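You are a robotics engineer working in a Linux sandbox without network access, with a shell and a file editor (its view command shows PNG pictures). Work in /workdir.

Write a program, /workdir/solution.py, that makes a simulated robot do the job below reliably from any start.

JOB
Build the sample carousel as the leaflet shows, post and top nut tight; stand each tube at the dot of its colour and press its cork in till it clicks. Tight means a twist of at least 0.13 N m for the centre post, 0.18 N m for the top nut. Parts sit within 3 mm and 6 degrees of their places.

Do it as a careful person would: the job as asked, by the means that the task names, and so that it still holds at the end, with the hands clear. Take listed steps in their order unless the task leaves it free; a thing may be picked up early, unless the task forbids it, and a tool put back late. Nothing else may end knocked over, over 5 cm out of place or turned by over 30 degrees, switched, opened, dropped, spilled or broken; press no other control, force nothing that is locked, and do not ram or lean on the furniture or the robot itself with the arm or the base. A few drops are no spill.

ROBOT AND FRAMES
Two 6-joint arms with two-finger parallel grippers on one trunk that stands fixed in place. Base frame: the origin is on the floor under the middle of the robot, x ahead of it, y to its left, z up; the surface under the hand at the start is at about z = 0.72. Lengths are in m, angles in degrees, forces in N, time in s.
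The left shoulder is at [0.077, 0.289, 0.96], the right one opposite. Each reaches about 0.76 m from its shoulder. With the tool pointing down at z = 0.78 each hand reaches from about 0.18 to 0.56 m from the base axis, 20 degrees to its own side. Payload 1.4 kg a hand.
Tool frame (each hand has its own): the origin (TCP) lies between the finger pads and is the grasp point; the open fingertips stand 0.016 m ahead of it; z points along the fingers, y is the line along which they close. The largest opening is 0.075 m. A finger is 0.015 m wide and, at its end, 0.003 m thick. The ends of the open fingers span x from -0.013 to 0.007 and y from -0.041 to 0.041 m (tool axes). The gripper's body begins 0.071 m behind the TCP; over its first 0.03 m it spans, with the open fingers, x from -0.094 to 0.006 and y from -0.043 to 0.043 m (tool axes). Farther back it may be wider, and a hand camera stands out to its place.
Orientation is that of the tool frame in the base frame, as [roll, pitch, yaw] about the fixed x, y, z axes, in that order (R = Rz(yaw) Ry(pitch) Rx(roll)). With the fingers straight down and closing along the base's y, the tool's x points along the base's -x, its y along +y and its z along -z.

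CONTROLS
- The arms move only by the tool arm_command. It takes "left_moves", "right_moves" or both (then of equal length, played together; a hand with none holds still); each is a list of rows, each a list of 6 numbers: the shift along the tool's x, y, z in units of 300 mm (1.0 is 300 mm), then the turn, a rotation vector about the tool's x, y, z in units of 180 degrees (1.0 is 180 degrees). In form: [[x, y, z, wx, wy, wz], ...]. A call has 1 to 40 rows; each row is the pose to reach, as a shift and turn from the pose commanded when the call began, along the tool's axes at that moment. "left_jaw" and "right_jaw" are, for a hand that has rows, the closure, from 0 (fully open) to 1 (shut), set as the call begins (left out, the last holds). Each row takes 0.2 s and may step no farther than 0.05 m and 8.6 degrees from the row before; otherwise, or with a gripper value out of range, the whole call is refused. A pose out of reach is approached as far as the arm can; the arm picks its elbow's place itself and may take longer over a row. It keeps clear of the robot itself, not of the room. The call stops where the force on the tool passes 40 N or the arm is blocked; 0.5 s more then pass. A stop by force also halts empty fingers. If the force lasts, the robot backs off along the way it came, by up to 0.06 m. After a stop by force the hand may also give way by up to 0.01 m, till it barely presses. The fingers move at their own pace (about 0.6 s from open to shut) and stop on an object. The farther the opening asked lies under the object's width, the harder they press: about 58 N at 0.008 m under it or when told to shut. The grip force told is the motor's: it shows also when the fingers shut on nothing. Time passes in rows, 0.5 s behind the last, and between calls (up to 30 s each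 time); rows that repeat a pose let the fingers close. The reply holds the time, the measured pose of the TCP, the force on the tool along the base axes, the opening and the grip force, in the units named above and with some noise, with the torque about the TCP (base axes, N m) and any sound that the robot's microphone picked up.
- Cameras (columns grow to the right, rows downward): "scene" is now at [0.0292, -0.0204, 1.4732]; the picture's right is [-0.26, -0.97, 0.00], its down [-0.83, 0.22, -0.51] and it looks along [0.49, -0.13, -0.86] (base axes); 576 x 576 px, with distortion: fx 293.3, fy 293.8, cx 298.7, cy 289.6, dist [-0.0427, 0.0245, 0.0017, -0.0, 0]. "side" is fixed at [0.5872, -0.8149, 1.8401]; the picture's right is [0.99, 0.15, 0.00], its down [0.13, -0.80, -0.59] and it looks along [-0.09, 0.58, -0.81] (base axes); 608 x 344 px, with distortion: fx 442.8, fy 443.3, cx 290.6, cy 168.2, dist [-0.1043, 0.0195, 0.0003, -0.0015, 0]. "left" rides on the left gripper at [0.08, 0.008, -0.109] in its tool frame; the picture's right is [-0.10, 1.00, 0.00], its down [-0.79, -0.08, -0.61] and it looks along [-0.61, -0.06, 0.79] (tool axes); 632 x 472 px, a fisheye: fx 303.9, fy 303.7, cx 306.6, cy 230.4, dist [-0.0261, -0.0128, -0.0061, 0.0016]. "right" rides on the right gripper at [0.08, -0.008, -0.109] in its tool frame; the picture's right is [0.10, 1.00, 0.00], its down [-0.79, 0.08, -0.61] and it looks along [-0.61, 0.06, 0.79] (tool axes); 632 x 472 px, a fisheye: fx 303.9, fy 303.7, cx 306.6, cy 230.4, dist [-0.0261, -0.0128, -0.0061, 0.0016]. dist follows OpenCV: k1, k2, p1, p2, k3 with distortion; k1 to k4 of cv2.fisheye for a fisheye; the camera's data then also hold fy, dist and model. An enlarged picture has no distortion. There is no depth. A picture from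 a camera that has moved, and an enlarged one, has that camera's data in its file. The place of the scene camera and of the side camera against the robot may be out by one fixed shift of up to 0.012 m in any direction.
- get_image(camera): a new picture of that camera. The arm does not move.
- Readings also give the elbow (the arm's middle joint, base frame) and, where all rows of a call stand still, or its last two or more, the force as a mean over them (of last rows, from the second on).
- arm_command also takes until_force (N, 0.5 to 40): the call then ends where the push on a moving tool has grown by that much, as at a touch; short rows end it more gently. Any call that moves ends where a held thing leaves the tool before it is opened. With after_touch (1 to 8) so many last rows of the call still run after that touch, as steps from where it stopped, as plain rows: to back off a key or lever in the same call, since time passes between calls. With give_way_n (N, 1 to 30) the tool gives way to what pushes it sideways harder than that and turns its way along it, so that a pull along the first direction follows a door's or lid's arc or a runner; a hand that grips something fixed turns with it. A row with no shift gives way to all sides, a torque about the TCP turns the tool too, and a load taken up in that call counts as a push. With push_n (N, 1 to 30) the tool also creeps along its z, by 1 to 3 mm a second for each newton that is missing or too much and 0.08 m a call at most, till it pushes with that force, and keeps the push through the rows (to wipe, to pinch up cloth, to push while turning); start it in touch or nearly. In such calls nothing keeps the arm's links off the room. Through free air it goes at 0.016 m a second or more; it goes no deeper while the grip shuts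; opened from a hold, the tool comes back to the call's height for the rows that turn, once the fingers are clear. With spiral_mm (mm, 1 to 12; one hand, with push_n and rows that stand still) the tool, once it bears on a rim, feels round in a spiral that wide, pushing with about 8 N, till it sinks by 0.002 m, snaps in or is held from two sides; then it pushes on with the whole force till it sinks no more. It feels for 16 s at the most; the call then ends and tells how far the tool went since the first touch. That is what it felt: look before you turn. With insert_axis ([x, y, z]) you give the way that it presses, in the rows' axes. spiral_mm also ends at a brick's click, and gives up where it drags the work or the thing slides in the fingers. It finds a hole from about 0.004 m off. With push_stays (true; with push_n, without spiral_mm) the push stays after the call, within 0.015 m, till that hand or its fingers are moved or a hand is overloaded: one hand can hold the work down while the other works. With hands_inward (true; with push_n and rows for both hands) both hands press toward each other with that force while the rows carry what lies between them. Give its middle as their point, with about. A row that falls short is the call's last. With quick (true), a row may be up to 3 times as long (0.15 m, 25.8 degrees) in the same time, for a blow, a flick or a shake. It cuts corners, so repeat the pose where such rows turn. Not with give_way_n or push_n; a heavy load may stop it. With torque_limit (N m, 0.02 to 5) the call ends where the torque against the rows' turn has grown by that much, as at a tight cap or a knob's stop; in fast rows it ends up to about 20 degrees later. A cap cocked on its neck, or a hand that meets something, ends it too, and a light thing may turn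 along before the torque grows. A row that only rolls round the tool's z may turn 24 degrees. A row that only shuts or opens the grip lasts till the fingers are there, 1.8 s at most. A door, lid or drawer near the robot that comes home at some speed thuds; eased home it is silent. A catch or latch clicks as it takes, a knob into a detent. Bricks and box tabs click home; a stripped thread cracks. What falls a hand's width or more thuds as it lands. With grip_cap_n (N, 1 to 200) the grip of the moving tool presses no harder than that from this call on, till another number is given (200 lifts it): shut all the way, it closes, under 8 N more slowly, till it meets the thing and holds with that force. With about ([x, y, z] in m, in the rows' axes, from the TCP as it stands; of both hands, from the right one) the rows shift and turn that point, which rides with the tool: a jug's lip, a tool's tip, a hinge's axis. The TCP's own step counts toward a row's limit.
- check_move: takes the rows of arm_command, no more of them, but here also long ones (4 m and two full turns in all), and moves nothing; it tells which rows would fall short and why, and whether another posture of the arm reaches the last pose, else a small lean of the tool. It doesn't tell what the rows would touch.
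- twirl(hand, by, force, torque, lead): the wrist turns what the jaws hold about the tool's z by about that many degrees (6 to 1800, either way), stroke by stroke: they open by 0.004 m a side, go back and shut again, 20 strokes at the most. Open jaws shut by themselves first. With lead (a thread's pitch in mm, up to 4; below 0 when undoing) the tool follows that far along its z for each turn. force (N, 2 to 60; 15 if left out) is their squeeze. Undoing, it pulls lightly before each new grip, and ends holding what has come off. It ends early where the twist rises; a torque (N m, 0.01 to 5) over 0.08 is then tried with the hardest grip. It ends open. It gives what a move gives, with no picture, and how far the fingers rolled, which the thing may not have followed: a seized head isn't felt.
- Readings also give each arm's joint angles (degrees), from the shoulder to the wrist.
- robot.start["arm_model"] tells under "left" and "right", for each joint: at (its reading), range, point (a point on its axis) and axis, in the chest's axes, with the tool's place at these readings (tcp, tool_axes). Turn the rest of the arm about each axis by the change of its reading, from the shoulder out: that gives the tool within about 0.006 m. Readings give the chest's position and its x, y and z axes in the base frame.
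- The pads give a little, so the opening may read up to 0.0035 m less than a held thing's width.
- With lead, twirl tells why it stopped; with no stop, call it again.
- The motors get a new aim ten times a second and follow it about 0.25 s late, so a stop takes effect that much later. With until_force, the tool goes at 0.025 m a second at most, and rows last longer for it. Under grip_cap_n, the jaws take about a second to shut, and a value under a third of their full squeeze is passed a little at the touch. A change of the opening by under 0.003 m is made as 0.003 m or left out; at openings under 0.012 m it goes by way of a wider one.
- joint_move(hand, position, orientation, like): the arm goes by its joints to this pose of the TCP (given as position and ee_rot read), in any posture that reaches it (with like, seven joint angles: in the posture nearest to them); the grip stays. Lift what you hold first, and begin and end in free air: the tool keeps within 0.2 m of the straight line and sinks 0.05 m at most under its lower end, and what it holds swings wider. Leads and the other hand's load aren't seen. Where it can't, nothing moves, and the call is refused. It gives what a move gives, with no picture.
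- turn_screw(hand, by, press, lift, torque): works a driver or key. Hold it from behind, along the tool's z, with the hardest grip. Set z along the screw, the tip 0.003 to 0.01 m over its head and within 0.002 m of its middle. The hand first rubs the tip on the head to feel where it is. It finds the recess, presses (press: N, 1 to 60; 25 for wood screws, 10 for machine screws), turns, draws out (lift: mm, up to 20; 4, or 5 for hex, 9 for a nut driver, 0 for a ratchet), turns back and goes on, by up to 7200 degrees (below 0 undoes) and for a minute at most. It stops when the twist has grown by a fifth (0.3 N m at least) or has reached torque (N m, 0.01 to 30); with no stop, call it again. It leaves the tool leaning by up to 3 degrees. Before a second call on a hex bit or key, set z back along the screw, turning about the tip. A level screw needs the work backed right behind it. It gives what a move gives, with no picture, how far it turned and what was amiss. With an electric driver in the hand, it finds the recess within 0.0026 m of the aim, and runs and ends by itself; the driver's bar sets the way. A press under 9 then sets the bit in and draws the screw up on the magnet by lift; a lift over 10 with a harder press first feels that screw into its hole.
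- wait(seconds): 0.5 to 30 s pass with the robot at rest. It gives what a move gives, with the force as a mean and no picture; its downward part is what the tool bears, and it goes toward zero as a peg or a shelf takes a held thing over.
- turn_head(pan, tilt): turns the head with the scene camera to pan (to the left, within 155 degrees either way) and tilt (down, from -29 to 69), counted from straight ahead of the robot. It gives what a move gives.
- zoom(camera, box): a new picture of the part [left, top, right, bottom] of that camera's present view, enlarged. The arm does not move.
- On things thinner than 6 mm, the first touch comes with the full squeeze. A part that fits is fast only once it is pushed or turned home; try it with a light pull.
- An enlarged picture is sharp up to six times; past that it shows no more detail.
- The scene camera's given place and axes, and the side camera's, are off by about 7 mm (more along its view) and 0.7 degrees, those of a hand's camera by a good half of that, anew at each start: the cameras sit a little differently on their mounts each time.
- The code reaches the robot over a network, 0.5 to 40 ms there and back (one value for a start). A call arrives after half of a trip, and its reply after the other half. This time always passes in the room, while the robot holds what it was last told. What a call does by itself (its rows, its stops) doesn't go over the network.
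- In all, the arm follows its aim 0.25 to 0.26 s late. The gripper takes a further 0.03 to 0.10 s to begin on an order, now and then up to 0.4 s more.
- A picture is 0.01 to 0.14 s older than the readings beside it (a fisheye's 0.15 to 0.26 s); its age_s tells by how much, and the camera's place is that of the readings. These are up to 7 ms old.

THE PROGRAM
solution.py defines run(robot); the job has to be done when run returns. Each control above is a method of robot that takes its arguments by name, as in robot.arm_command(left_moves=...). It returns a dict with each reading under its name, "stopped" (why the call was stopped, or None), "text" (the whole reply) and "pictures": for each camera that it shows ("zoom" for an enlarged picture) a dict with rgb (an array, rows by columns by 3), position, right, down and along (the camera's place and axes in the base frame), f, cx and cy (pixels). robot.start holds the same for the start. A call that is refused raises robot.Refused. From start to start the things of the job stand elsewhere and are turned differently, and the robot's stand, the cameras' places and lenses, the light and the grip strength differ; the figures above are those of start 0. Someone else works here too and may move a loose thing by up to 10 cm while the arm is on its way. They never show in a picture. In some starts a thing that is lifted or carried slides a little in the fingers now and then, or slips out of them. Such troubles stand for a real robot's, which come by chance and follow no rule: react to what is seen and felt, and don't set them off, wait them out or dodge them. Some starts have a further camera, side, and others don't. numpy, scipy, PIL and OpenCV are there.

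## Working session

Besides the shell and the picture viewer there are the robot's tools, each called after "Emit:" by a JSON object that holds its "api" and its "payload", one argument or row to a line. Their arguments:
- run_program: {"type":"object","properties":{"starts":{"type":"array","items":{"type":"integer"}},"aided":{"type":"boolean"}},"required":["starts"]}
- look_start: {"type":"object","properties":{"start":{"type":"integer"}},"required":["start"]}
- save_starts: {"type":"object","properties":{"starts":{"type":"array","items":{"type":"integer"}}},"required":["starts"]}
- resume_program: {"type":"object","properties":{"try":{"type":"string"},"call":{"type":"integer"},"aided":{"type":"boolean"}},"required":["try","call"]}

Start 0 reads:
time_s: 0.0
left_position: [0.3127, 0.1126, 0.9397]
left_ee_rot: [-179.9, -0.3, 179.8]
left_force: [-0.6, -0.1, 0.1]
left_torque: [0.02, -0.01, 0.03]
left_width: 0.0751
left_grasp_force: 0.1
left_joint angles: [32.2, 18.0, 0.0, 92.9, 69.3, 89.8, 32.0]
left_elbow: [0.146, 0.2461, 1.2111]
right_position: [0.2876, -0.1688, 1.0247]
right_ee_rot: [179.7, -0.1, 180.0]
right_force: [-0.4, 0.1, 0.3]
right_torque: [0.01, -0.02, 0.02]
right_width: 0.0751
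right_grasp_force: 0.0
right_joint angles: [25.6, 7.2, 0.0, 86.8, 86.0, 89.7, 25.7]
right_elbow: [0.108, -0.2772, 1.2219]
chest position: [-0.0001, -0.0, 0.9599]
chest axes: [[1.0, 0.0, 0.0], [0.0, 1.0, 0.0], [0.0, 0.0, 1.0]]
head pan, tilt: [-15.2, 59.2]
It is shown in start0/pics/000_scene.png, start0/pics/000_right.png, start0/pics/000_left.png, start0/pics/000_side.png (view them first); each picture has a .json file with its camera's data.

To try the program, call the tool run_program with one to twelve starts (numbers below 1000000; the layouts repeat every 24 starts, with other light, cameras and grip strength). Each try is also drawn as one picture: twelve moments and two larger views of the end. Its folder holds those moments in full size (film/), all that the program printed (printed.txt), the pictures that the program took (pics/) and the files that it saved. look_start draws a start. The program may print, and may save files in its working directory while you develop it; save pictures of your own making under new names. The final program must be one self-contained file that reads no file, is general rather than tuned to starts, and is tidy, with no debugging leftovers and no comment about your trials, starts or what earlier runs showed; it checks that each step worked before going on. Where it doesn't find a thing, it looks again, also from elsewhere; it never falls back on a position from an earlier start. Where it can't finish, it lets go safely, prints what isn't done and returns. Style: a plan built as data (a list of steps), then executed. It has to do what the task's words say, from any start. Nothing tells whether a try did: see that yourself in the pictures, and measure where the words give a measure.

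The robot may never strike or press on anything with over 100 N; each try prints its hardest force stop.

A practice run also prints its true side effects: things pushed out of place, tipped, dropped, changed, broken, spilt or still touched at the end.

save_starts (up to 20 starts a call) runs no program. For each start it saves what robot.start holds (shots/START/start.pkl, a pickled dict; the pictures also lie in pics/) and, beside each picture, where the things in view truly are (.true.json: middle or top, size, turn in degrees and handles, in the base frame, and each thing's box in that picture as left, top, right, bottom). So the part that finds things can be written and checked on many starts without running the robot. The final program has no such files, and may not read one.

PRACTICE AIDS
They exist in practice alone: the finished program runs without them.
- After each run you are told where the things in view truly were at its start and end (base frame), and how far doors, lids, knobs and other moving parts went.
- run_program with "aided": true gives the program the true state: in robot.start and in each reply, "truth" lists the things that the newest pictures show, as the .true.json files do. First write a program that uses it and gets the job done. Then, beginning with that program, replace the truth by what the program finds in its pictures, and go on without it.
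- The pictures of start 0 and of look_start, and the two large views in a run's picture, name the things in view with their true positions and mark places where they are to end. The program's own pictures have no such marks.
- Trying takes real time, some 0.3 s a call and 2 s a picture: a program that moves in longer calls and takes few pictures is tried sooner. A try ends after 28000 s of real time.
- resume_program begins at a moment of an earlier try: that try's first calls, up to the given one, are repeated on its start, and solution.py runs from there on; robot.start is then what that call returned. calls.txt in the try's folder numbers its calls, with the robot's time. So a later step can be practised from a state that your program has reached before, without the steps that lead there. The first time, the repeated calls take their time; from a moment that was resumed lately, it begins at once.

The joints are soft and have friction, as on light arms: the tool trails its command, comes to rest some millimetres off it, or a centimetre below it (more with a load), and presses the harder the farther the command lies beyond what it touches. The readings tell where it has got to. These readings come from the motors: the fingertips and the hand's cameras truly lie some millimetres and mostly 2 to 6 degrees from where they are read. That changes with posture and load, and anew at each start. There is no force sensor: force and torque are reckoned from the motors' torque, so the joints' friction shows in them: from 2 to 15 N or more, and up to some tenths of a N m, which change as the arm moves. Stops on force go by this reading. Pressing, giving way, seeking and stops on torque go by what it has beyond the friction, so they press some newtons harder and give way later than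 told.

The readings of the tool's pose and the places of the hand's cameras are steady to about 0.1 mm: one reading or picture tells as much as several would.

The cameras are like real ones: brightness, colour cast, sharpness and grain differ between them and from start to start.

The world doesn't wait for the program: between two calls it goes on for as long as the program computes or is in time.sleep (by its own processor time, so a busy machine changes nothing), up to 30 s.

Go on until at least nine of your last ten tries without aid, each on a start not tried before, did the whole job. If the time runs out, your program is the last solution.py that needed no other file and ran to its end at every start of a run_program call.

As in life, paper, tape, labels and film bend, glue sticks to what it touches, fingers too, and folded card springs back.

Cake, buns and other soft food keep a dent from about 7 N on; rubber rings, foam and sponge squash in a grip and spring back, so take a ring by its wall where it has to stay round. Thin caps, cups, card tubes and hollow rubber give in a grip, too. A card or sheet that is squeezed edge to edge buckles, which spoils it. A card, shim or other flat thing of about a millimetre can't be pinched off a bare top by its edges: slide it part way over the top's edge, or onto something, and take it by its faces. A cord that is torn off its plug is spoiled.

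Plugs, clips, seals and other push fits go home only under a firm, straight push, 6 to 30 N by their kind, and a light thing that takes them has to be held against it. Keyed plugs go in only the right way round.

```bash
cd /workdir; ls -laR . | head -60; nproc; python3 -c "import numpy, scipy, cv2, PIL; print(numpy.__version__, scipy.__version__, cv2.__version__, PIL.__version__)"; python3 --version; free -g
```

```text
.:
total 16
drwxr-xr-x  4 agent agent 4096 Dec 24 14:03 .
drwxr-xr-x 22 root  root  4096 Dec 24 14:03 ..
drwxr-xr-x  2 agent agent 4096 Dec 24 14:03 pics
drwxr-xr-x  3 agent agent 4096 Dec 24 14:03 start0

./pics:
total 8
drwxr-xr-x 2 agent agent 4096 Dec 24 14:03 .
drwxr-xr-x 4 agent agent 4096 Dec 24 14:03 ..

./start0:
total 12
drwxr-xr-x 3 agent agent 4096 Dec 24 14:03 .
drwxr-xr-x 4 agent agent 4096 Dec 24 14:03 ..
drwxr-xr-x 2 agent agent 4096 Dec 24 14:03 pics

./start0/pics:
total 1680
drwxr-xr-x 2 agent agent   4096 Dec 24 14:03 .
drwxr-xr-x 3 agent agent   4096 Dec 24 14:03 ..
-rw-r--r-- 1 agent agent    277 Jan  1  1970 000_left.json
-rw-r--r-- 1 agent agent 446017 Jan  1  1970 000_left.png
-rw-r--r-- 1 agent agent    276 Jan  1  1970 000_right.json
-rw-r--r-- 1 agent agent 415599 Jan  1  1970 000_right.png
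-rw-r--r-- 1 agent agent    276 Jan  1  1970 000_scene.json
-rw-r--r-- 1 agent agent 523331 Jan  1  1970 000_scene.png
-rw-r--r-- 1 agent agent    274 Jan  1  1970 000_side.json
-rw-r--r-- 1 agent agent 303487 Jan  1  1970 000_side.png
2
2.3.5 1.16.1 4.12.0 12.3.0
Python 3.13.15
               total        used        free      shared  buff/cache   available
Mem:               3           0           3           0           0           3
Swap:              0           0           0
```

View /workdir/start0/pics/000_scene.png

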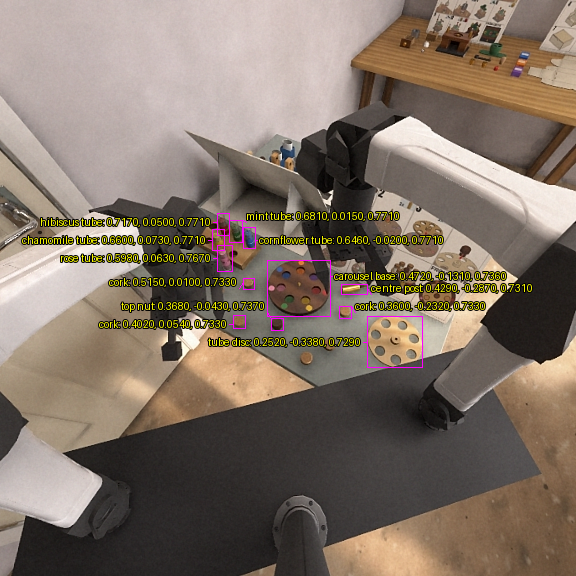

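View /workdir/start0/pics/000_right.png

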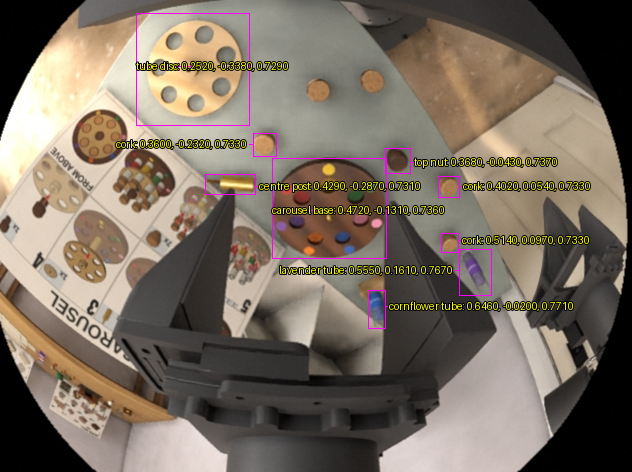

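View /workdir/start0/pics/000_left.png

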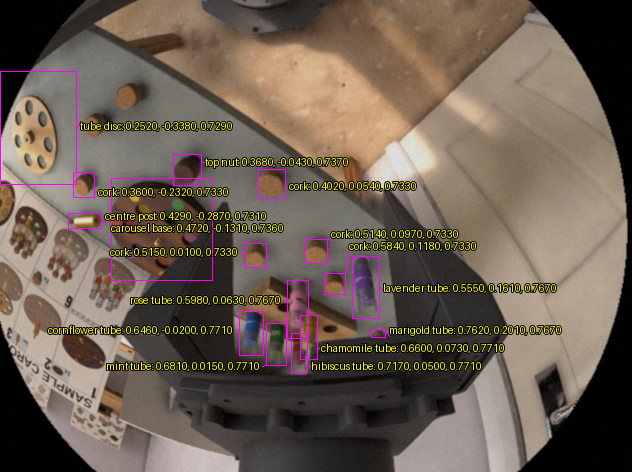

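View /workdir/start0/pics/000_side.png

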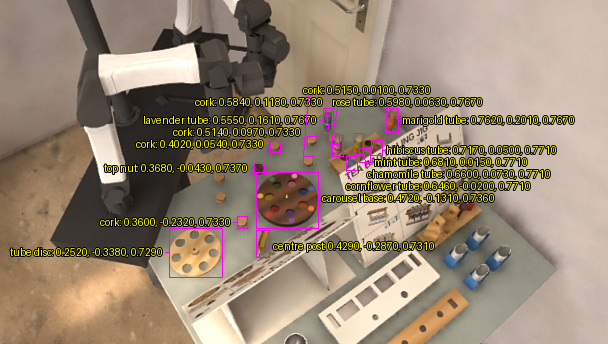

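Emit:
{"api": "save_starts", "payload": {
  "starts": [0,1,2,3,4,5,6,7,8,9,10,11]
}}

```text
shots/0: start.pkl, pics/000_scene.true.json, pics/000_right.true.json, pics/000_left.true.json, pics/000_side.true.json
shots/1: start.pkl, pics/000_scene.true.json, pics/000_right.true.json, pics/000_left.true.json, pics/000_side.true.json
shots/2: start.pkl, pics/000_scene.true.json, pics/000_right.true.json, pics/000_left.true.json, pics/000_side.true.json
shots/3: start.pkl, pics/000_scene.true.json, pics/000_right.true.json, pics/000_left.true.json, pics/000_side.true.json
shots/4: start.pkl, pics/000_scene.true.json, pics/000_right.true.json, pics/000_left.true.json, pics/000_side.true.json
shots/5: start.pkl, pics/000_scene.true.json, pics/000_right.true.json, pics/000_left.true.json, pics/000_side.true.json
shots/6: start.pkl, pics/000_scene.true.json, pics/000_right.true.json, pics/000_left.true.json, pics/000_side.true.json
shots/7: start.pkl, pics/000_scene.true.json, pics/000_right.true.json, pics/000_left.true.json, pics/000_side.true.json
shots/8: start.pkl, pics/000_scene.true.json, pics/000_right.true.json, pics/000_left.true.json, pics/000_side.true.json
shots/9: start.pkl, pics/000_scene.true.json, pics/000_right.true.json, pics/000_left.true.json, pics/000_side.true.json
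shots/10: start.pkl, pics/000_scene.true.json, pics/000_right.true.json, pics/000_left.true.json, pics/000_side.true.json
shots/11: start.pkl, pics/000_scene.true.json, pics/000_right.true.json, pics/000_left.true.json, pics/000_side.true.json
```

```bash
cd /workdir; cat start0/pics/*.json
```

```text
{"position": [0.233, 0.1217, 1.0493], "right": [0.1019, 0.9948, -0.0017], "down": [0.7902, -0.0799, 0.6076], "along": [0.6044, -0.0633, -0.7942], "f": 303.9, "cx": 306.6, "cy": 230.4, "fy": 303.7, "dist": [-0.0261, -0.0128, -0.0061, 0.0016], "model": "fisheye", "age_s": 0.237}{"position": [0.2069, -0.178, 1.1347], "right": [-0.0958, 0.9954, 0.0055], "down": [0.7885, 0.0726, 0.6107], "along": [0.6075, 0.0628, -0.7918], "f": 303.9, "cx": 306.6, "cy": 230.4, "fy": 303.7, "dist": [-0.0261, -0.0128, -0.0061, 0.0016], "model": "fisheye", "age_s": 0.245}{"position": [0.0292, -0.0204, 1.4732], "right": [-0.2619, -0.9651, 0.0], "down": [-0.8287, 0.2249, -0.5125], "along": [0.4946, -0.1342, -0.8587], "f": 293.3, "cx": 298.7, "cy": 289.6, "fy": 293.8, "dist": [-0.0427, 0.0245, 0.0017, -0.0, 0], "model": "radial", "age_s": 0.116}{"position": [0.5872, -0.8149, 1.8401], "right": [0.9879, 0.155, 0.0], "down": [0.1252, -0.7976, -0.59], "along": [-0.0915, 0.5829, -0.8074], "f": 442.8, "cx": 290.6, "cy": 168.2, "fy": 443.3, "dist": [-0.1043, 0.0195, 0.0003, -0.0015, 0], "model": "radial", "age_s": 0.108}
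```

Emit:
{"api": "save_starts", "payload": {
  "starts": [12,13,14,15,16,17,18,19,20,21,22,23]
}}

```text
shots/12: start.pkl, pics/000_scene.true.json, pics/000_right.true.json, pics/000_left.true.json, pics/000_side.true.json
shots/13: start.pkl, pics/000_scene.true.json, pics/000_right.true.json, pics/000_left.true.json, pics/000_side.true.json
shots/14: start.pkl, pics/000_scene.true.json, pics/000_right.true.json, pics/000_left.true.json, pics/000_side.true.json
shots/15: start.pkl, pics/000_scene.true.json, pics/000_right.true.json, pics/000_left.true.json, pics/000_side.true.json
shots/16: start.pkl, pics/000_scene.true.json, pics/000_right.true.json, pics/000_left.true.json, pics/000_side.true.json
shots/17: start.pkl, pics/000_scene.true.json, pics/000_right.true.json, pics/000_left.true.json, pics/000_side.true.json
shots/18: start.pkl, pics/000_scene.true.json, pics/000_right.true.json, pics/000_left.true.json, pics/000_side.true.json
shots/19: start.pkl, pics/000_scene.true.json, pics/000_right.true.json, pics/000_left.true.json, pics/000_side.true.json
shots/20: start.pkl, pics/000_scene.true.json, pics/000_right.true.json, pics/000_left.true.json, pics/000_side.true.json
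shots/21: start.pkl, pics/000_scene.true.json, pics/000_right.true.json, pics/000_left.true.json, pics/000_side.true.json
shots/22: start.pkl, pics/000_scene.true.json, pics/000_right.true.json, pics/000_left.true.json, pics/000_side.true.json
shots/23: start.pkl, pics/000_scene.true.json, pics/000_right.true.json, pics/000_left.true.json, pics/000_side.true.json
```

```bash
cd /workdir; ls shots/0 shots/0/pics; for f in shots/0/pics/*.true.json; do echo $f; cat $f; echo; done; python3 -c "
import pickle
d=pickle.load(open('shots/0/start.pkl','rb'))
for k,v in d.items():
    if k=='pictures':
        for c,p in v.items(): print(c,{a:(b if a!='rgb' else b.shape) for a,b in p.items()})
    else: print(k,':',v)
"
```

```text
shots/0:
pics
start.pkl

shots/0/pics:
000_left.json
000_left.png
000_left.true.json
000_right.json
000_right.png
000_right.true.json
000_scene.json
000_scene.png
000_scene.true.json
000_side.json
000_side.png
000_side.true.json
shots/0/pics/000_left.true.json
{"time_s": 0.0, "things": [{"name": "carousel base", "centre": [0.472, -0.131, 0.736], "size": [0.18, 0.18, 0.032], "yaw": -135.0, "tilt": 0, "foot_top_z": [0.72, 0.752], "box": [111, 178, 212, 280]}, {"name": "tube disc", "centre": [0.252, -0.338, 0.729], "size": [0.144, 0.144, 0.018], "yaw": -111.0, "tilt": 0, "foot_top_z": [0.72, 0.738], "box": [0, 71, 76, 184]}, {"name": "mint tube", "centre": [0.681, 0.015, 0.771], "size": [0.025, 0.025, 0.095], "yaw": -135.0, "tilt": 0, "foot_top_z": [0.724, 0.819], "box": [266, 323, 286, 365]}, {"name": "chamomile tube", "centre": [0.66, 0.073, 0.771], "size": [0.025, 0.025, 0.095], "yaw": -135.0, "tilt": 0, "foot_top_z": [0.724, 0.819], "box": [300, 315, 317, 359]}, {"name": "hibiscus tube", "centre": [0.717, 0.05, 0.771], "size": [0.025, 0.025, 0.095],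 "yaw": -135.0, "tilt": 0, "foot_top_z": [0.724, 0.819], "box": [291, 333, 307, 372]}, {"name": "lavender tube", "centre": [0.555, 0.161, 0.767], "size": [0.025, 0.025, 0.095], "yaw": 76.0, "tilt": 0, "foot_top_z": [0.72, 0.815], "box": [352, 256, 379, 318]}, {"name": "marigold tube", "centre": [0.762, 0.201, 0.767], "size": [0.025, 0.025, 0.095], "yaw": -159.0, "tilt": 0, "foot_top_z": [0.72, 0.815], "box": [371, 329, 385, 337]}, {"name": "cornflower tube", "centre": [0.646, -0.02, 0.771], "size": [0.025, 0.025, 0.095], "yaw": -135.0, "tilt": 0, "foot_top_z": [0.724, 0.819], "box": [239, 311, 263, 355]}, {"name": "rose tube", "centre": [0.598, 0.063, 0.767], "size": [0.025, 0.025, 0.095], "yaw": 114.0, "tilt": 0, "foot_top_z": [0.72, 0.815], "box": [287, 280, 308, 338]}, {"name": "centre post", "centre": [0.429, -0.287, 0.731], "size": [0.022, 0.022, 0.077], "yaw": -93.0, "tilt": 90, "foot_top_z": [0.72, 0.742], "box": [68, 213, 101, 228]}, {"name": "top nut", "centre": [0.368, -0.043, 0.737], "size": [0.03, 0.03, 0.034], "yaw": 107.0, "tilt": 0, "foot_top_z": [0.72, 0.754], "box": [173, 154, 201, 185]}, {"name": "cork", "centre": [0.584, 0.118, 0.733], "size": [0.03, 0.03, 0.026], "yaw": -125.0, "tilt": 0, "foot_top_z": [0.72, 0.746], "box": [324, 273, 345, 294]}, {"name": "cork", "centre": [0.514, 0.097, 0.733], "size": [0.03, 0.03, 0.026], "yaw": 130.0, "tilt": 0, "foot_top_z": [0.72, 0.746], "box": [305, 239, 327, 263]}, {"name": "cork", "centre": [0.515, 0.01, 0.733], "size": [0.03, 0.03, 0.026], "yaw": -151.0, "tilt": 0, "foot_top_z": [0.72, 0.746], "box": [244, 243, 266, 267]}, {"name": "cork", "centre": [0.402, 0.054, 0.733], "size": [0.03, 0.03, 0.026], "yaw": -63.0, "tilt": 0, "foot_top_z": [0.72, 0.746], "box": [258, 169, 285, 198]}, {"name": "cork", "centre":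 [0.36, -0.232, 0.733], "size": [0.03, 0.03, 0.026], "yaw": -50.0, "tilt": 0, "foot_top_z": [0.72, 0.746], "box": [73, 172, 94, 197]}]}
shots/0/pics/000_right.true.json
{"time_s": 0.0, "things": [{"name": "carousel base", "centre": [0.472, -0.131, 0.736], "size": [0.18, 0.18, 0.032], "yaw": -135.0, "tilt": 0, "foot_top_z": [0.72, 0.752], "box": [272, 158, 386, 258]}, {"name": "tube disc", "centre": [0.252, -0.338, 0.729], "size": [0.144, 0.144, 0.018], "yaw": -111.0, "tilt": 0, "foot_top_z": [0.72, 0.738], "box": [136, 13, 249, 125]}, {"name": "mint tube", "centre": [0.681, 0.015, 0.771], "size": [0.025, 0.025, 0.095], "yaw": -135.0, "tilt": 0, "foot_top_z": [0.724, 0.819]}, {"name": "chamomile tube", "centre": [0.66, 0.073, 0.771], "size": [0.025, 0.025, 0.095], "yaw": -135.0, "tilt": 0, "foot_top_z": [0.724, 0.819]}, {"name": "hibiscus tube", "centre": [0.717, 0.05, 0.771], "size": [0.025, 0.025, 0.095], "yaw": -135.0, "tilt": 0, "foot_top_z": [0.724, 0.819]}, {"name": "lavender tube", "centre": [0.555, 0.161, 0.767], "size": [0.025, 0.025, 0.095], "yaw": 76.0, "tilt": 0, "foot_top_z": [0.72, 0.815], "box": [459, 249, 491, 295]}, {"name": "marigold tube", "centre": [0.762, 0.201, 0.767], "size": [0.025, 0.025, 0.095], "yaw": -159.0, "tilt": 0, "foot_top_z": [0.72, 0.815]}, {"name": "cornflower tube", "centre": [0.646, -0.02, 0.771], "size": [0.025, 0.025, 0.095], "yaw": -135.0, "tilt": 0, "foot_top_z": [0.724, 0.819], "box": [368, 290, 385, 328]}, {"name": "rose tube", "centre": [0.598, 0.063, 0.767], "size": [0.025, 0.025, 0.095], "yaw": 114.0, "tilt": 0, "foot_top_z": [0.72, 0.815]}, {"name": "centre post", "centre": [0.429, -0.287, 0.731], "size": [0.022, 0.022, 0.077], "yaw": -93.0, "tilt": 90, "foot_top_z": [0.72, 0.742], "box": [205, 174, 255, 194]}, {"name": "top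 nut", "centre": [0.368, -0.043, 0.737], "size": [0.03, 0.03, 0.034], "yaw": 107.0, "tilt": 0, "foot_top_z": [0.72, 0.754], "box": [385, 148, 410, 173]}, {"name": "cork", "centre": [0.584, 0.118, 0.733], "size": [0.03, 0.03, 0.026], "yaw": -125.0, "tilt": 0, "foot_top_z": [0.72, 0.746]}, {"name": "cork", "centre": [0.514, 0.097, 0.733], "size": [0.03, 0.03, 0.026], "yaw": 130.0, "tilt": 0, "foot_top_z": [0.72, 0.746], "box": [441, 233, 458, 252]}, {"name": "cork", "centre": [0.515, 0.01, 0.733], "size": [0.03, 0.03, 0.026], "yaw": -151.0, "tilt": 0, "foot_top_z": [0.72, 0.746]}, {"name": "cork", "centre": [0.402, 0.054, 0.733], "size": [0.03, 0.03, 0.026], "yaw": -63.0, "tilt": 0, "foot_top_z": [0.72, 0.746], "box": [438, 176, 459, 197]}, {"name": "cork", "centre": [0.36, -0.232, 0.733], "size": [0.03, 0.03, 0.026], "yaw": -50.0, "tilt": 0, "foot_top_z": [0.72, 0.746], "box": [253, 133, 276, 156]}]}
shots/0/pics/000_scene.true.json
{"time_s": 0.0, "things": [{"name": "carousel base", "centre": [0.472, -0.131, 0.736], "size": [0.18, 0.18, 0.032], "yaw": -135.0, "tilt": 0, "foot_top_z": [0.72, 0.752], "box": [267, 260, 330, 316]}, {"name": "tube disc", "centre": [0.252, -0.338, 0.729], "size": [0.144, 0.144, 0.018], "yaw": -111.0, "tilt": 0, "foot_top_z": [0.72, 0.738], "box": [367, 316, 422, 367]}, {"name": "mint tube", "centre": [0.681, 0.015, 0.771], "size": [0.025, 0.025, 0.095], "yaw": -135.0, "tilt": 0, "foot_top_z": [0.724, 0.819], "box": [229, 220, 242, 242]}, {"name": "chamomile tube", "centre": [0.66, 0.073, 0.771], "size": [0.025, 0.025, 0.095], "yaw": -135.0, "tilt": 0, "foot_top_z": [0.724, 0.819], "box": [212, 229, 224, 250]}, {"name": "hibiscus tube", "centre": [0.717, 0.05, 0.771], "size": [0.025, 0.025, 0.095], "yaw": -135.0, "tilt": 0, "foot_top_z": [0.724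, 0.819], "box": [217, 213, 229, 235]}, {"name": "lavender tube", "centre": [0.555, 0.161, 0.767], "size": [0.025, 0.025, 0.095], "yaw": 76.0, "tilt": 0, "foot_top_z": [0.72, 0.815]}, {"name": "marigold tube", "centre": [0.762, 0.201, 0.767], "size": [0.025, 0.025, 0.095], "yaw": -159.0, "tilt": 0, "foot_top_z": [0.72, 0.815]}, {"name": "cornflower tube", "centre": [0.646, -0.02, 0.771], "size": [0.025, 0.025, 0.095], "yaw": -135.0, "tilt": 0, "foot_top_z": [0.724, 0.819], "box": [243, 227, 255, 248]}, {"name": "rose tube", "centre": [0.598, 0.063, 0.767], "size": [0.025, 0.025, 0.095], "yaw": 114.0, "tilt": 0, "foot_top_z": [0.72, 0.815], "box": [217, 245, 232, 271]}, {"name": "centre post", "centre": [0.429, -0.287, 0.731], "size": [0.022, 0.022, 0.077], "yaw": -93.0, "tilt": 90, "foot_top_z": [0.72, 0.742], "box": [341, 284, 367, 294]}, {"name": "top nut", "centre": [0.368, -0.043, 0.737], "size": [0.03, 0.03, 0.034], "yaw": 107.0, "tilt": 0, "foot_top_z": [0.72, 0.754], "box": [271, 318, 283, 330]}, {"name": "cork", "centre": [0.584, 0.118, 0.733], "size": [0.03, 0.03, 0.026], "yaw": -125.0, "tilt": 0, "foot_top_z": [0.72, 0.746]}, {"name": "cork", "centre": [0.514, 0.097, 0.733], "size": [0.03, 0.03, 0.026], "yaw": 130.0, "tilt": 0, "foot_top_z": [0.72, 0.746]}, {"name": "cork", "centre": [0.515, 0.01, 0.733], "size": [0.03, 0.03, 0.026], "yaw": -151.0, "tilt": 0, "foot_top_z": [0.72, 0.746], "box": [243, 278, 254, 289]}, {"name": "cork", "centre": [0.402, 0.054, 0.733], "size": [0.03, 0.03, 0.026], "yaw": -63.0, "tilt": 0, "foot_top_z": [0.72, 0.746], "box": [233, 315, 245, 328]}, {"name": "cork", "centre": [0.36, -0.232, 0.733], "size": [0.03, 0.03, 0.026], "yaw": -50.0, "tilt": 0, "foot_top_z": [0.72, 0.746], "box": [339, 306, 351, 318]}]}
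shots/0/pics/000_side.true.json
{"time_s": 0.0, "things": [{"name": "carousel base", "centre": [0.472, -0.131, 0.736], "size": [0.18, 0.18, 0.032], "yaw": -135.0, "tilt": 0, "foot_top_z": [0.72, 0.752], "box": [256, 172, 318, 228]}, {"name": "tube disc", "centre": [0.252, -0.338, 0.729], "size": [0.144, 0.144, 0.018], "yaw": -111.0, "tilt": 0, "foot_top_z": [0.72, 0.738], "box": [169, 228, 222, 277]}, {"name": "mint tube", "centre": [0.681, 0.015, 0.771], "size": [0.025, 0.025, 0.095], "yaw": -135.0, "tilt": 0, "foot_top_z": [0.724, 0.819], "box": [359, 148, 370, 162]}, {"name": "chamomile tube", "centre": [0.66, 0.073, 0.771], "size": [0.025, 0.025, 0.095], "yaw": -135.0, "tilt": 0, "foot_top_z": [0.724, 0.819], "box": [353, 133, 363, 154]}, {"name": "hibiscus tube", "centre": [0.717, 0.05, 0.771], "size": [0.025, 0.025, 0.095], "yaw": -135.0, "tilt": 0, "foot_top_z": [0.724, 0.819], "box": [371, 140, 382, 155]}, {"name": "lavender tube", "centre": [0.555, 0.161, 0.767], "size": [0.025, 0.025, 0.095], "yaw": 76.0, "tilt": 0, "foot_top_z": [0.72, 0.815], "box": [323, 108, 333, 133]}, {"name": "marigold tube", "centre": [0.762, 0.201, 0.767], "size": [0.025, 0.025, 0.095], "yaw": -159.0, "tilt": 0, "foot_top_z": [0.72, 0.815], "box": [386, 108, 398, 132]}, {"name": "cornflower tube", "centre": [0.646, -0.02, 0.771], "size": [0.025, 0.025, 0.095], "yaw": -135.0, "tilt": 0, "foot_top_z": [0.724, 0.819], "box": [346, 156, 357, 170]}, {"name": "rose tube", "centre": [0.598, 0.063, 0.767], "size": [0.025, 0.025, 0.095], "yaw": 114.0, "tilt": 0, "foot_top_z": [0.72, 0.815], "box": [332, 135, 343, 156]}, {"name": "centre post", "centre": [0.429, -0.287, 0.731], "size": [0.022, 0.022, 0.077], "yaw": -93.0, "tilt": 90, "foot_top_z": [0.72, 0.742], "box": [256, 230, 269, 257]}, {"name":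 "top nut", "centre": [0.368, -0.043, 0.737], "size": [0.03, 0.03, 0.034], "yaw": 107.0, "tilt": 0, "foot_top_z": [0.72, 0.754], "box": [254, 163, 264, 175]}, {"name": "cork", "centre": [0.584, 0.118, 0.733], "size": [0.03, 0.03, 0.026], "yaw": -125.0, "tilt": 0, "foot_top_z": [0.72, 0.746], "box": [329, 133, 339, 144]}, {"name": "cork", "centre": [0.514, 0.097, 0.733], "size": [0.03, 0.03, 0.026], "yaw": 130.0, "tilt": 0, "foot_top_z": [0.72, 0.746], "box": [307, 136, 317, 147]}, {"name": "cork", "centre": [0.515, 0.01, 0.733], "size": [0.03, 0.03, 0.026], "yaw": -151.0, "tilt": 0, "foot_top_z": [0.72, 0.746], "box": [303, 156, 313, 167]}, {"name": "cork", "centre": [0.402, 0.054, 0.733], "size": [0.03, 0.03, 0.026], "yaw": -63.0, "tilt": 0, "foot_top_z": [0.72, 0.746], "box": [270, 141, 280, 152]}, {"name": "cork", "centre": [0.36, -0.232, 0.733], "size": [0.03, 0.03, 0.026], "yaw": -50.0, "tilt": 0, "foot_top_z": [0.72, 0.746], "box": [237, 216, 247, 228]}]}
stopped : None
text : time_s: 0.0
left_position: [0.3127, 0.1126, 0.9397]
left_ee_rot: [-179.9, -0.3, 179.8]
left_force: [-0.6, -0.1, 0.1]
left_torque: [0.02, -0.01, 0.03]
left_width: 0.0751
left_grasp_force: 0.1
left_joint angles: [32.2, 18.0, 0.0, 92.9, 69.3, 89.8, 32.0]
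left_elbow: [0.146, 0.2461, 1.2111]
right_position: [0.2876, -0.1688, 1.0247]
right_ee_rot: [179.7, -0.1, 180.0]
right_force: [-0.4, 0.1, 0.3]
right_torque: [0.01, -0.02, 0.02]
right_width: 0.0751
right_grasp_force: 0.0
right_joint angles: [25.6, 7.2, 0.0, 86.8, 86.0, 89.7, 25.7]
right_elbow: [0.108, -0.2772, 1.2219]
chest position: [-0.0001, -0.0, 0.9599]
chest axes: [[1.0, 0.0, 0.0], [0.0, 1.0, 0.0], [0.0, 0.0, 1.0]]
head pan, tilt: [-15.2, 59.2]
time_s : 0.0
left_position : [0.3127, 0.1126, 0.9397]
left_ee_rot : [-179.9, -0.3, 179.8]
left_force : [-0.6, -0.1, 0.1]
left_torque : [0.02, -0.01, 0.03]
left_width : 0.0751
left_grasp_force : 0.1
left_joint angles : [32.2, 18.0, 0.0, 92.9, 69.3, 89.8, 32.0]
left_elbow : [0.146, 0.2461, 1.2111]
right_position : [0.2876, -0.1688, 1.0247]
right_ee_rot : [179.7, -0.1, 180.0]
right_force : [-0.4, 0.1, 0.3]
right_torque : [0.01, -0.02, 0.02]
right_width : 0.0751
right_grasp_force : 0.0
right_joint angles : [25.6, 7.2, 0.0, 86.8, 86.0, 89.7, 25.7]
right_elbow : [0.108, -0.2772, 1.2219]
chest position : [-0.0001, -0.0, 0.9599]
chest axes : [[1.0, 0.0, 0.0], [0.0, 1.0, 0.0], [0.0, 0.0, 1.0]]
head pan, tilt : [-15.2, 59.2]
scene {'position': array([ 0.0292, -0.0204,  1.4732]), 'right': array([-0.2619, -0.9651,  0.    ]), 'down': array([-0.8287,  0.2249, -0.5125]), 'along': array([ 0.4946, -0.1342, -0.8587]), 'f': 293.3, 'cx': 298.7, 'cy': 289.6, 'fy': 293.8, 'dist': array([-0.0427,  0.0245,  0.0017, -0.    ,  0.    ]), 'model': 'radial', 'age_s': 0.116, 'rgb': (576, 576, 3)}
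right {'position': array([ 0.2069, -0.178 ,  1.1347]), 'right': array([-0.0958,  0.9954,  0.0055]), 'down': array([0.7885, 0.0726, 0.6107]), 'along': array([ 0.6075,  0.0628, -0.7918]), 'f': 303.9, 'cx': 306.6, 'cy': 230.4, 'fy': 303.7, 'dist': array([-0.0261, -0.0128, -0.0061,  0.0016]), 'model': 'fisheye', 'age_s': 0.245, 'rgb': (472, 632, 3)}
left {'position': array([0.233 , 0.1217, 1.0493]), 'right': array([ 0.1019,  0.9948, -0.0017]), 'down': array([ 0.7902, -0.0799,  0.6076]), 'along': array([ 0.6044, -0.0633, -0.7942]), 'f': 303.9, 'cx': 306.6, 'cy': 230.4, 'fy': 303.7, 'dist': array([-0.0261, -0.0128, -0.0061,  0.0016]), 'model': 'fisheye', 'age_s': 0.237, 'rgb': (472, 632, 3)}
side {'position': array([ 0.5872, -0.8149,  1.8401]), 'right': array([0.9879, 0.155 , 0.    ]), 'down': array([ 0.1252, -0.7976, -0.59  ]), 'along': array([-0.0915,  0.5829, -0.8074]), 'f': 442.8, 'cx': 290.6, 'cy': 168.2, 'fy': 443.3, 'dist': array([-0.1043,  0.0195,  0.0003, -0.0015,  0.    ]), 'model': 'radial', 'age_s': 0.108, 'rgb': (344, 608, 3)}
arm_model : {'left': {'at': [32.16, 17.99, 0.0, 92.87, 69.33, 89.79, 31.99], 'range': [[-148.0, 173.0], [-88.0, 118.0], [0.0, 0.0], [2.0, 175.0], [-88.0, 88.0], [2.0, 178.0], [-118.0, 118.0]], 'point': [[0.06, 0.3, -0.0409], [0.0769, 0.2893, 0.0], [0.0769, 0.2893, 0.0], [0.1459, 0.2459, 0.2511], [0.3578, 0.1127, 0.2199], [0.3911, 0.0918, 0.1458], [0.3575, 0.1128, 0.1106]], 'axis': [[0.0, 0.0, -1.0], [0.5324, 0.8465, 0.0], [0.0, 0.0, 0.0], [0.5324, 0.8465, 0.0], [0.5324, 0.8465, 0.0], [0.8465, -0.5324, -0.0033], [0.0048, 0.0014, 1.0]], 'slides': [False, False, False, False, False, False, False], 'tcp': [0.3128, 0.1127, -0.0202], 'tool_axes': [[-1.0, 0.003, 0.0048], [0.003, 1.0, -0.0014], [-0.0048, -0.0014, -1.0]]}, 'right': {'at': [25.61, 7.18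, 0.0, 86.76, 86.01, 89.7, 25.66], 'range': [[-148.0, 173.0], [-88.0, 118.0], [0.0, 0.0], [2.0, 175.0], [-88.0, 88.0], [2.0, 178.0], [-118.0, 118.0]], 'point': [[0.06, -0.3, -0.0409], [0.078, -0.2913, 0.0], [0.078, -0.2913, 0.0], [0.1078, -0.2771, 0.2619], [0.3319, -0.1696, 0.3049], [0.3676, -0.1525, 0.231], [0.3319, -0.1694, 0.1956]], 'axis': [[0.0, 0.0, 1.0], [-0.4323, 0.9017, 0.0], [0.0, 0.0, 0.0], [-0.4323, 0.9017, 0.0], [-0.4323, 0.9017, 0.0], [-0.9017, -0.4323, -0.0008], [-0.0016, 0.005, -1.0]], 'slides': [False, False, False, False, False, False, False], 'tcp': [0.2877, -0.1687, 0.0647], 'tool_axes': [[-1.0, 0.0008, 0.0016], [0.0008, 1.0, 0.005], [-0.0016, 0.005, -1.0]]}}
```

```bash
cd /workdir; cat > summ.py <<'E'
import json,glob,pickle,sys
for s in range(24):
    th={}
    for c in ['scene','left','right','side']:
        try: d=json.load(open(f'shots/{s}/pics/000_{c}.true.json'))
        except Exception as e: continue
        for t in d['things']:
            k=(t['name'],tuple(t['centre']))
            th.setdefault(k,dict(t,cams=''))
            if 'box' in t: th[k]['cams']+=c[0] if c!='side' else 'd'
    d=pickle.load(open(f'shots/{s}/start.pkl','rb'))
    print('==',s,'L',d['left_position'],'R',d['right_position'],d['head pan, tilt'],list(d['pictures'].keys()),d['chest position'], d['pictures']['scene']['position'])
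    for k,t in th.items():
        print('   ',t['name'],t['centre'],t['size'],t['yaw'],t['tilt'],t['foot_top_z'],t['cams'])
E
python3 summ.py | head -170
```

```text
== 0 L [0.3127, 0.1126, 0.9397] R [0.2876, -0.1688, 1.0247] [-15.2, 59.2] ['scene', 'right', 'left', 'side'] [-0.0001, -0.0, 0.9599] [ 0.0292 -0.0204  1.4732]
    carousel base [0.472, -0.131, 0.736] [0.18, 0.18, 0.032] -135.0 0 [0.72, 0.752] slrd
    tube disc [0.252, -0.338, 0.729] [0.144, 0.144, 0.018] -111.0 0 [0.72, 0.738] slrd
    mint tube [0.681, 0.015, 0.771] [0.025, 0.025, 0.095] -135.0 0 [0.724, 0.819] sld
    chamomile tube [0.66, 0.073, 0.771] [0.025, 0.025, 0.095] -135.0 0 [0.724, 0.819] sld
    hibiscus tube [0.717, 0.05, 0.771] [0.025, 0.025, 0.095] -135.0 0 [0.724, 0.819] sld
    lavender tube [0.555, 0.161, 0.767] [0.025, 0.025, 0.095] 76.0 0 [0.72, 0.815] lrd
    marigold tube [0.762, 0.201, 0.767] [0.025, 0.025, 0.095] -159.0 0 [0.72, 0.815] ld
    cornflower tube [0.646, -0.02, 0.771] [0.025, 0.025, 0.095] -135.0 0 [0.724, 0.819] slrd
    rose tube [0.598, 0.063, 0.767] [0.025, 0.025, 0.095] 114.0 0 [0.72, 0.815] sld
    centre post [0.429, -0.287, 0.731] [0.022, 0.022, 0.077] -93.0 90 [0.72, 0.742] slrd
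    top nut [0.368, -0.043, 0.737] [0.03, 0.03, 0.034] 107.0 0 [0.72, 0.754] slrd
    cork [0.584, 0.118, 0.733] [0.03, 0.03, 0.026] -125.0 0 [0.72, 0.746] ld
    cork [0.514, 0.097, 0.733] [0.03, 0.03, 0.026] 130.0 0 [0.72, 0.746] lrd
    cork [0.515, 0.01, 0.733] [0.03, 0.03, 0.026] -151.0 0 [0.72, 0.746] sld
    cork [0.402, 0.054, 0.733] [0.03, 0.03, 0.026] -63.0 0 [0.72, 0.746] slrd
    cork [0.36, -0.232, 0.733] [0.03, 0.03, 0.026] -50.0 0 [0.72, 0.746] slrd
== 1 L [0.3338, 0.2612, 0.995] R [0.2713, -0.03, 0.9404] [-0.1, 62.0] ['scene', 'right', 'left', 'side'] [0.0001, -0.0, 0.96] [ 2.7800e-02 -1.0000e-04  1.4694e+00]
    carousel base [0.494, 0.028, 0.736] [0.18, 0.18, 0.032] -46.0 0 [0.72, 0.752] slrd
    tube disc [0.28, -0.166, 0.729] [0.144, 0.144, 0.018] -117.0 0 [0.72, 0.738] slrd
    mint tube [0.653, 0.139, 0.771] [0.025, 0.025, 0.095] -135.0 0 [0.724, 0.819] slrd
    chamomile tube [0.585, 0.276, 0.767] [0.025, 0.025, 0.095] -91.0 0 [0.72, 0.815] sld
    hibiscus tube [0.735, 0.159, 0.767] [0.025, 0.025, 0.095] -42.0 0 [0.72, 0.815] slrd
    lavender tube [0.645, 0.263, 0.767] [0.025, 0.025, 0.095] -138.0 0 [0.72, 0.815] sld
    marigold tube [0.796, 0.283, 0.767] [0.025, 0.025, 0.095] 121.0 0 [0.72, 0.815] sld
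    cornflower tube [0.617, 0.104, 0.771] [0.025, 0.025, 0.095] -135.0 0 [0.724, 0.819] srd
    rose tube [0.533, 0.22, 0.767] [0.025, 0.025, 0.095] -14.0 0 [0.72, 0.815] sld
    centre post [0.385, 0.111, 0.731] [0.022, 0.022, 0.077] -112.0 90 [0.72, 0.742] slrd
    top nut [0.393, -0.077, 0.737] [0.03, 0.03, 0.034] 129.0 0 [0.72, 0.754] slrd
    cork [0.529, 0.315, 0.733] [0.03, 0.03, 0.026] -37.0 0 [0.72, 0.746] slrd
    cork [0.459, 0.233, 0.733] [0.03, 0.03, 0.026] -97.0 0 [0.72, 0.746] slrd
    cork [0.423, 0.185, 0.733] [0.03, 0.03, 0.026] -139.0 0 [0.72, 0.746] slrd
    cork [0.344, 0.164, 0.733] [0.03, 0.03, 0.026] -101.0 0 [0.72, 0.746] slrd
    cork [0.311, 0.061, 0.733] [0.03, 0.03, 0.026] -125.0 0 [0.72, 0.746] slrdTraceback (most recent call last):
  File "/workdir/summ.py", line 12, in <module>
    print('==',s,'L',d['left_position'],'R',d['right_position'],d['head pan, tilt'],list(d['pictures'].keys()),d['chest position'], d['pictures']['scene']['position'])
                                                                ~^^^^^^^^^^^^^^^^^^
KeyError: 'head pan, tilt'
```

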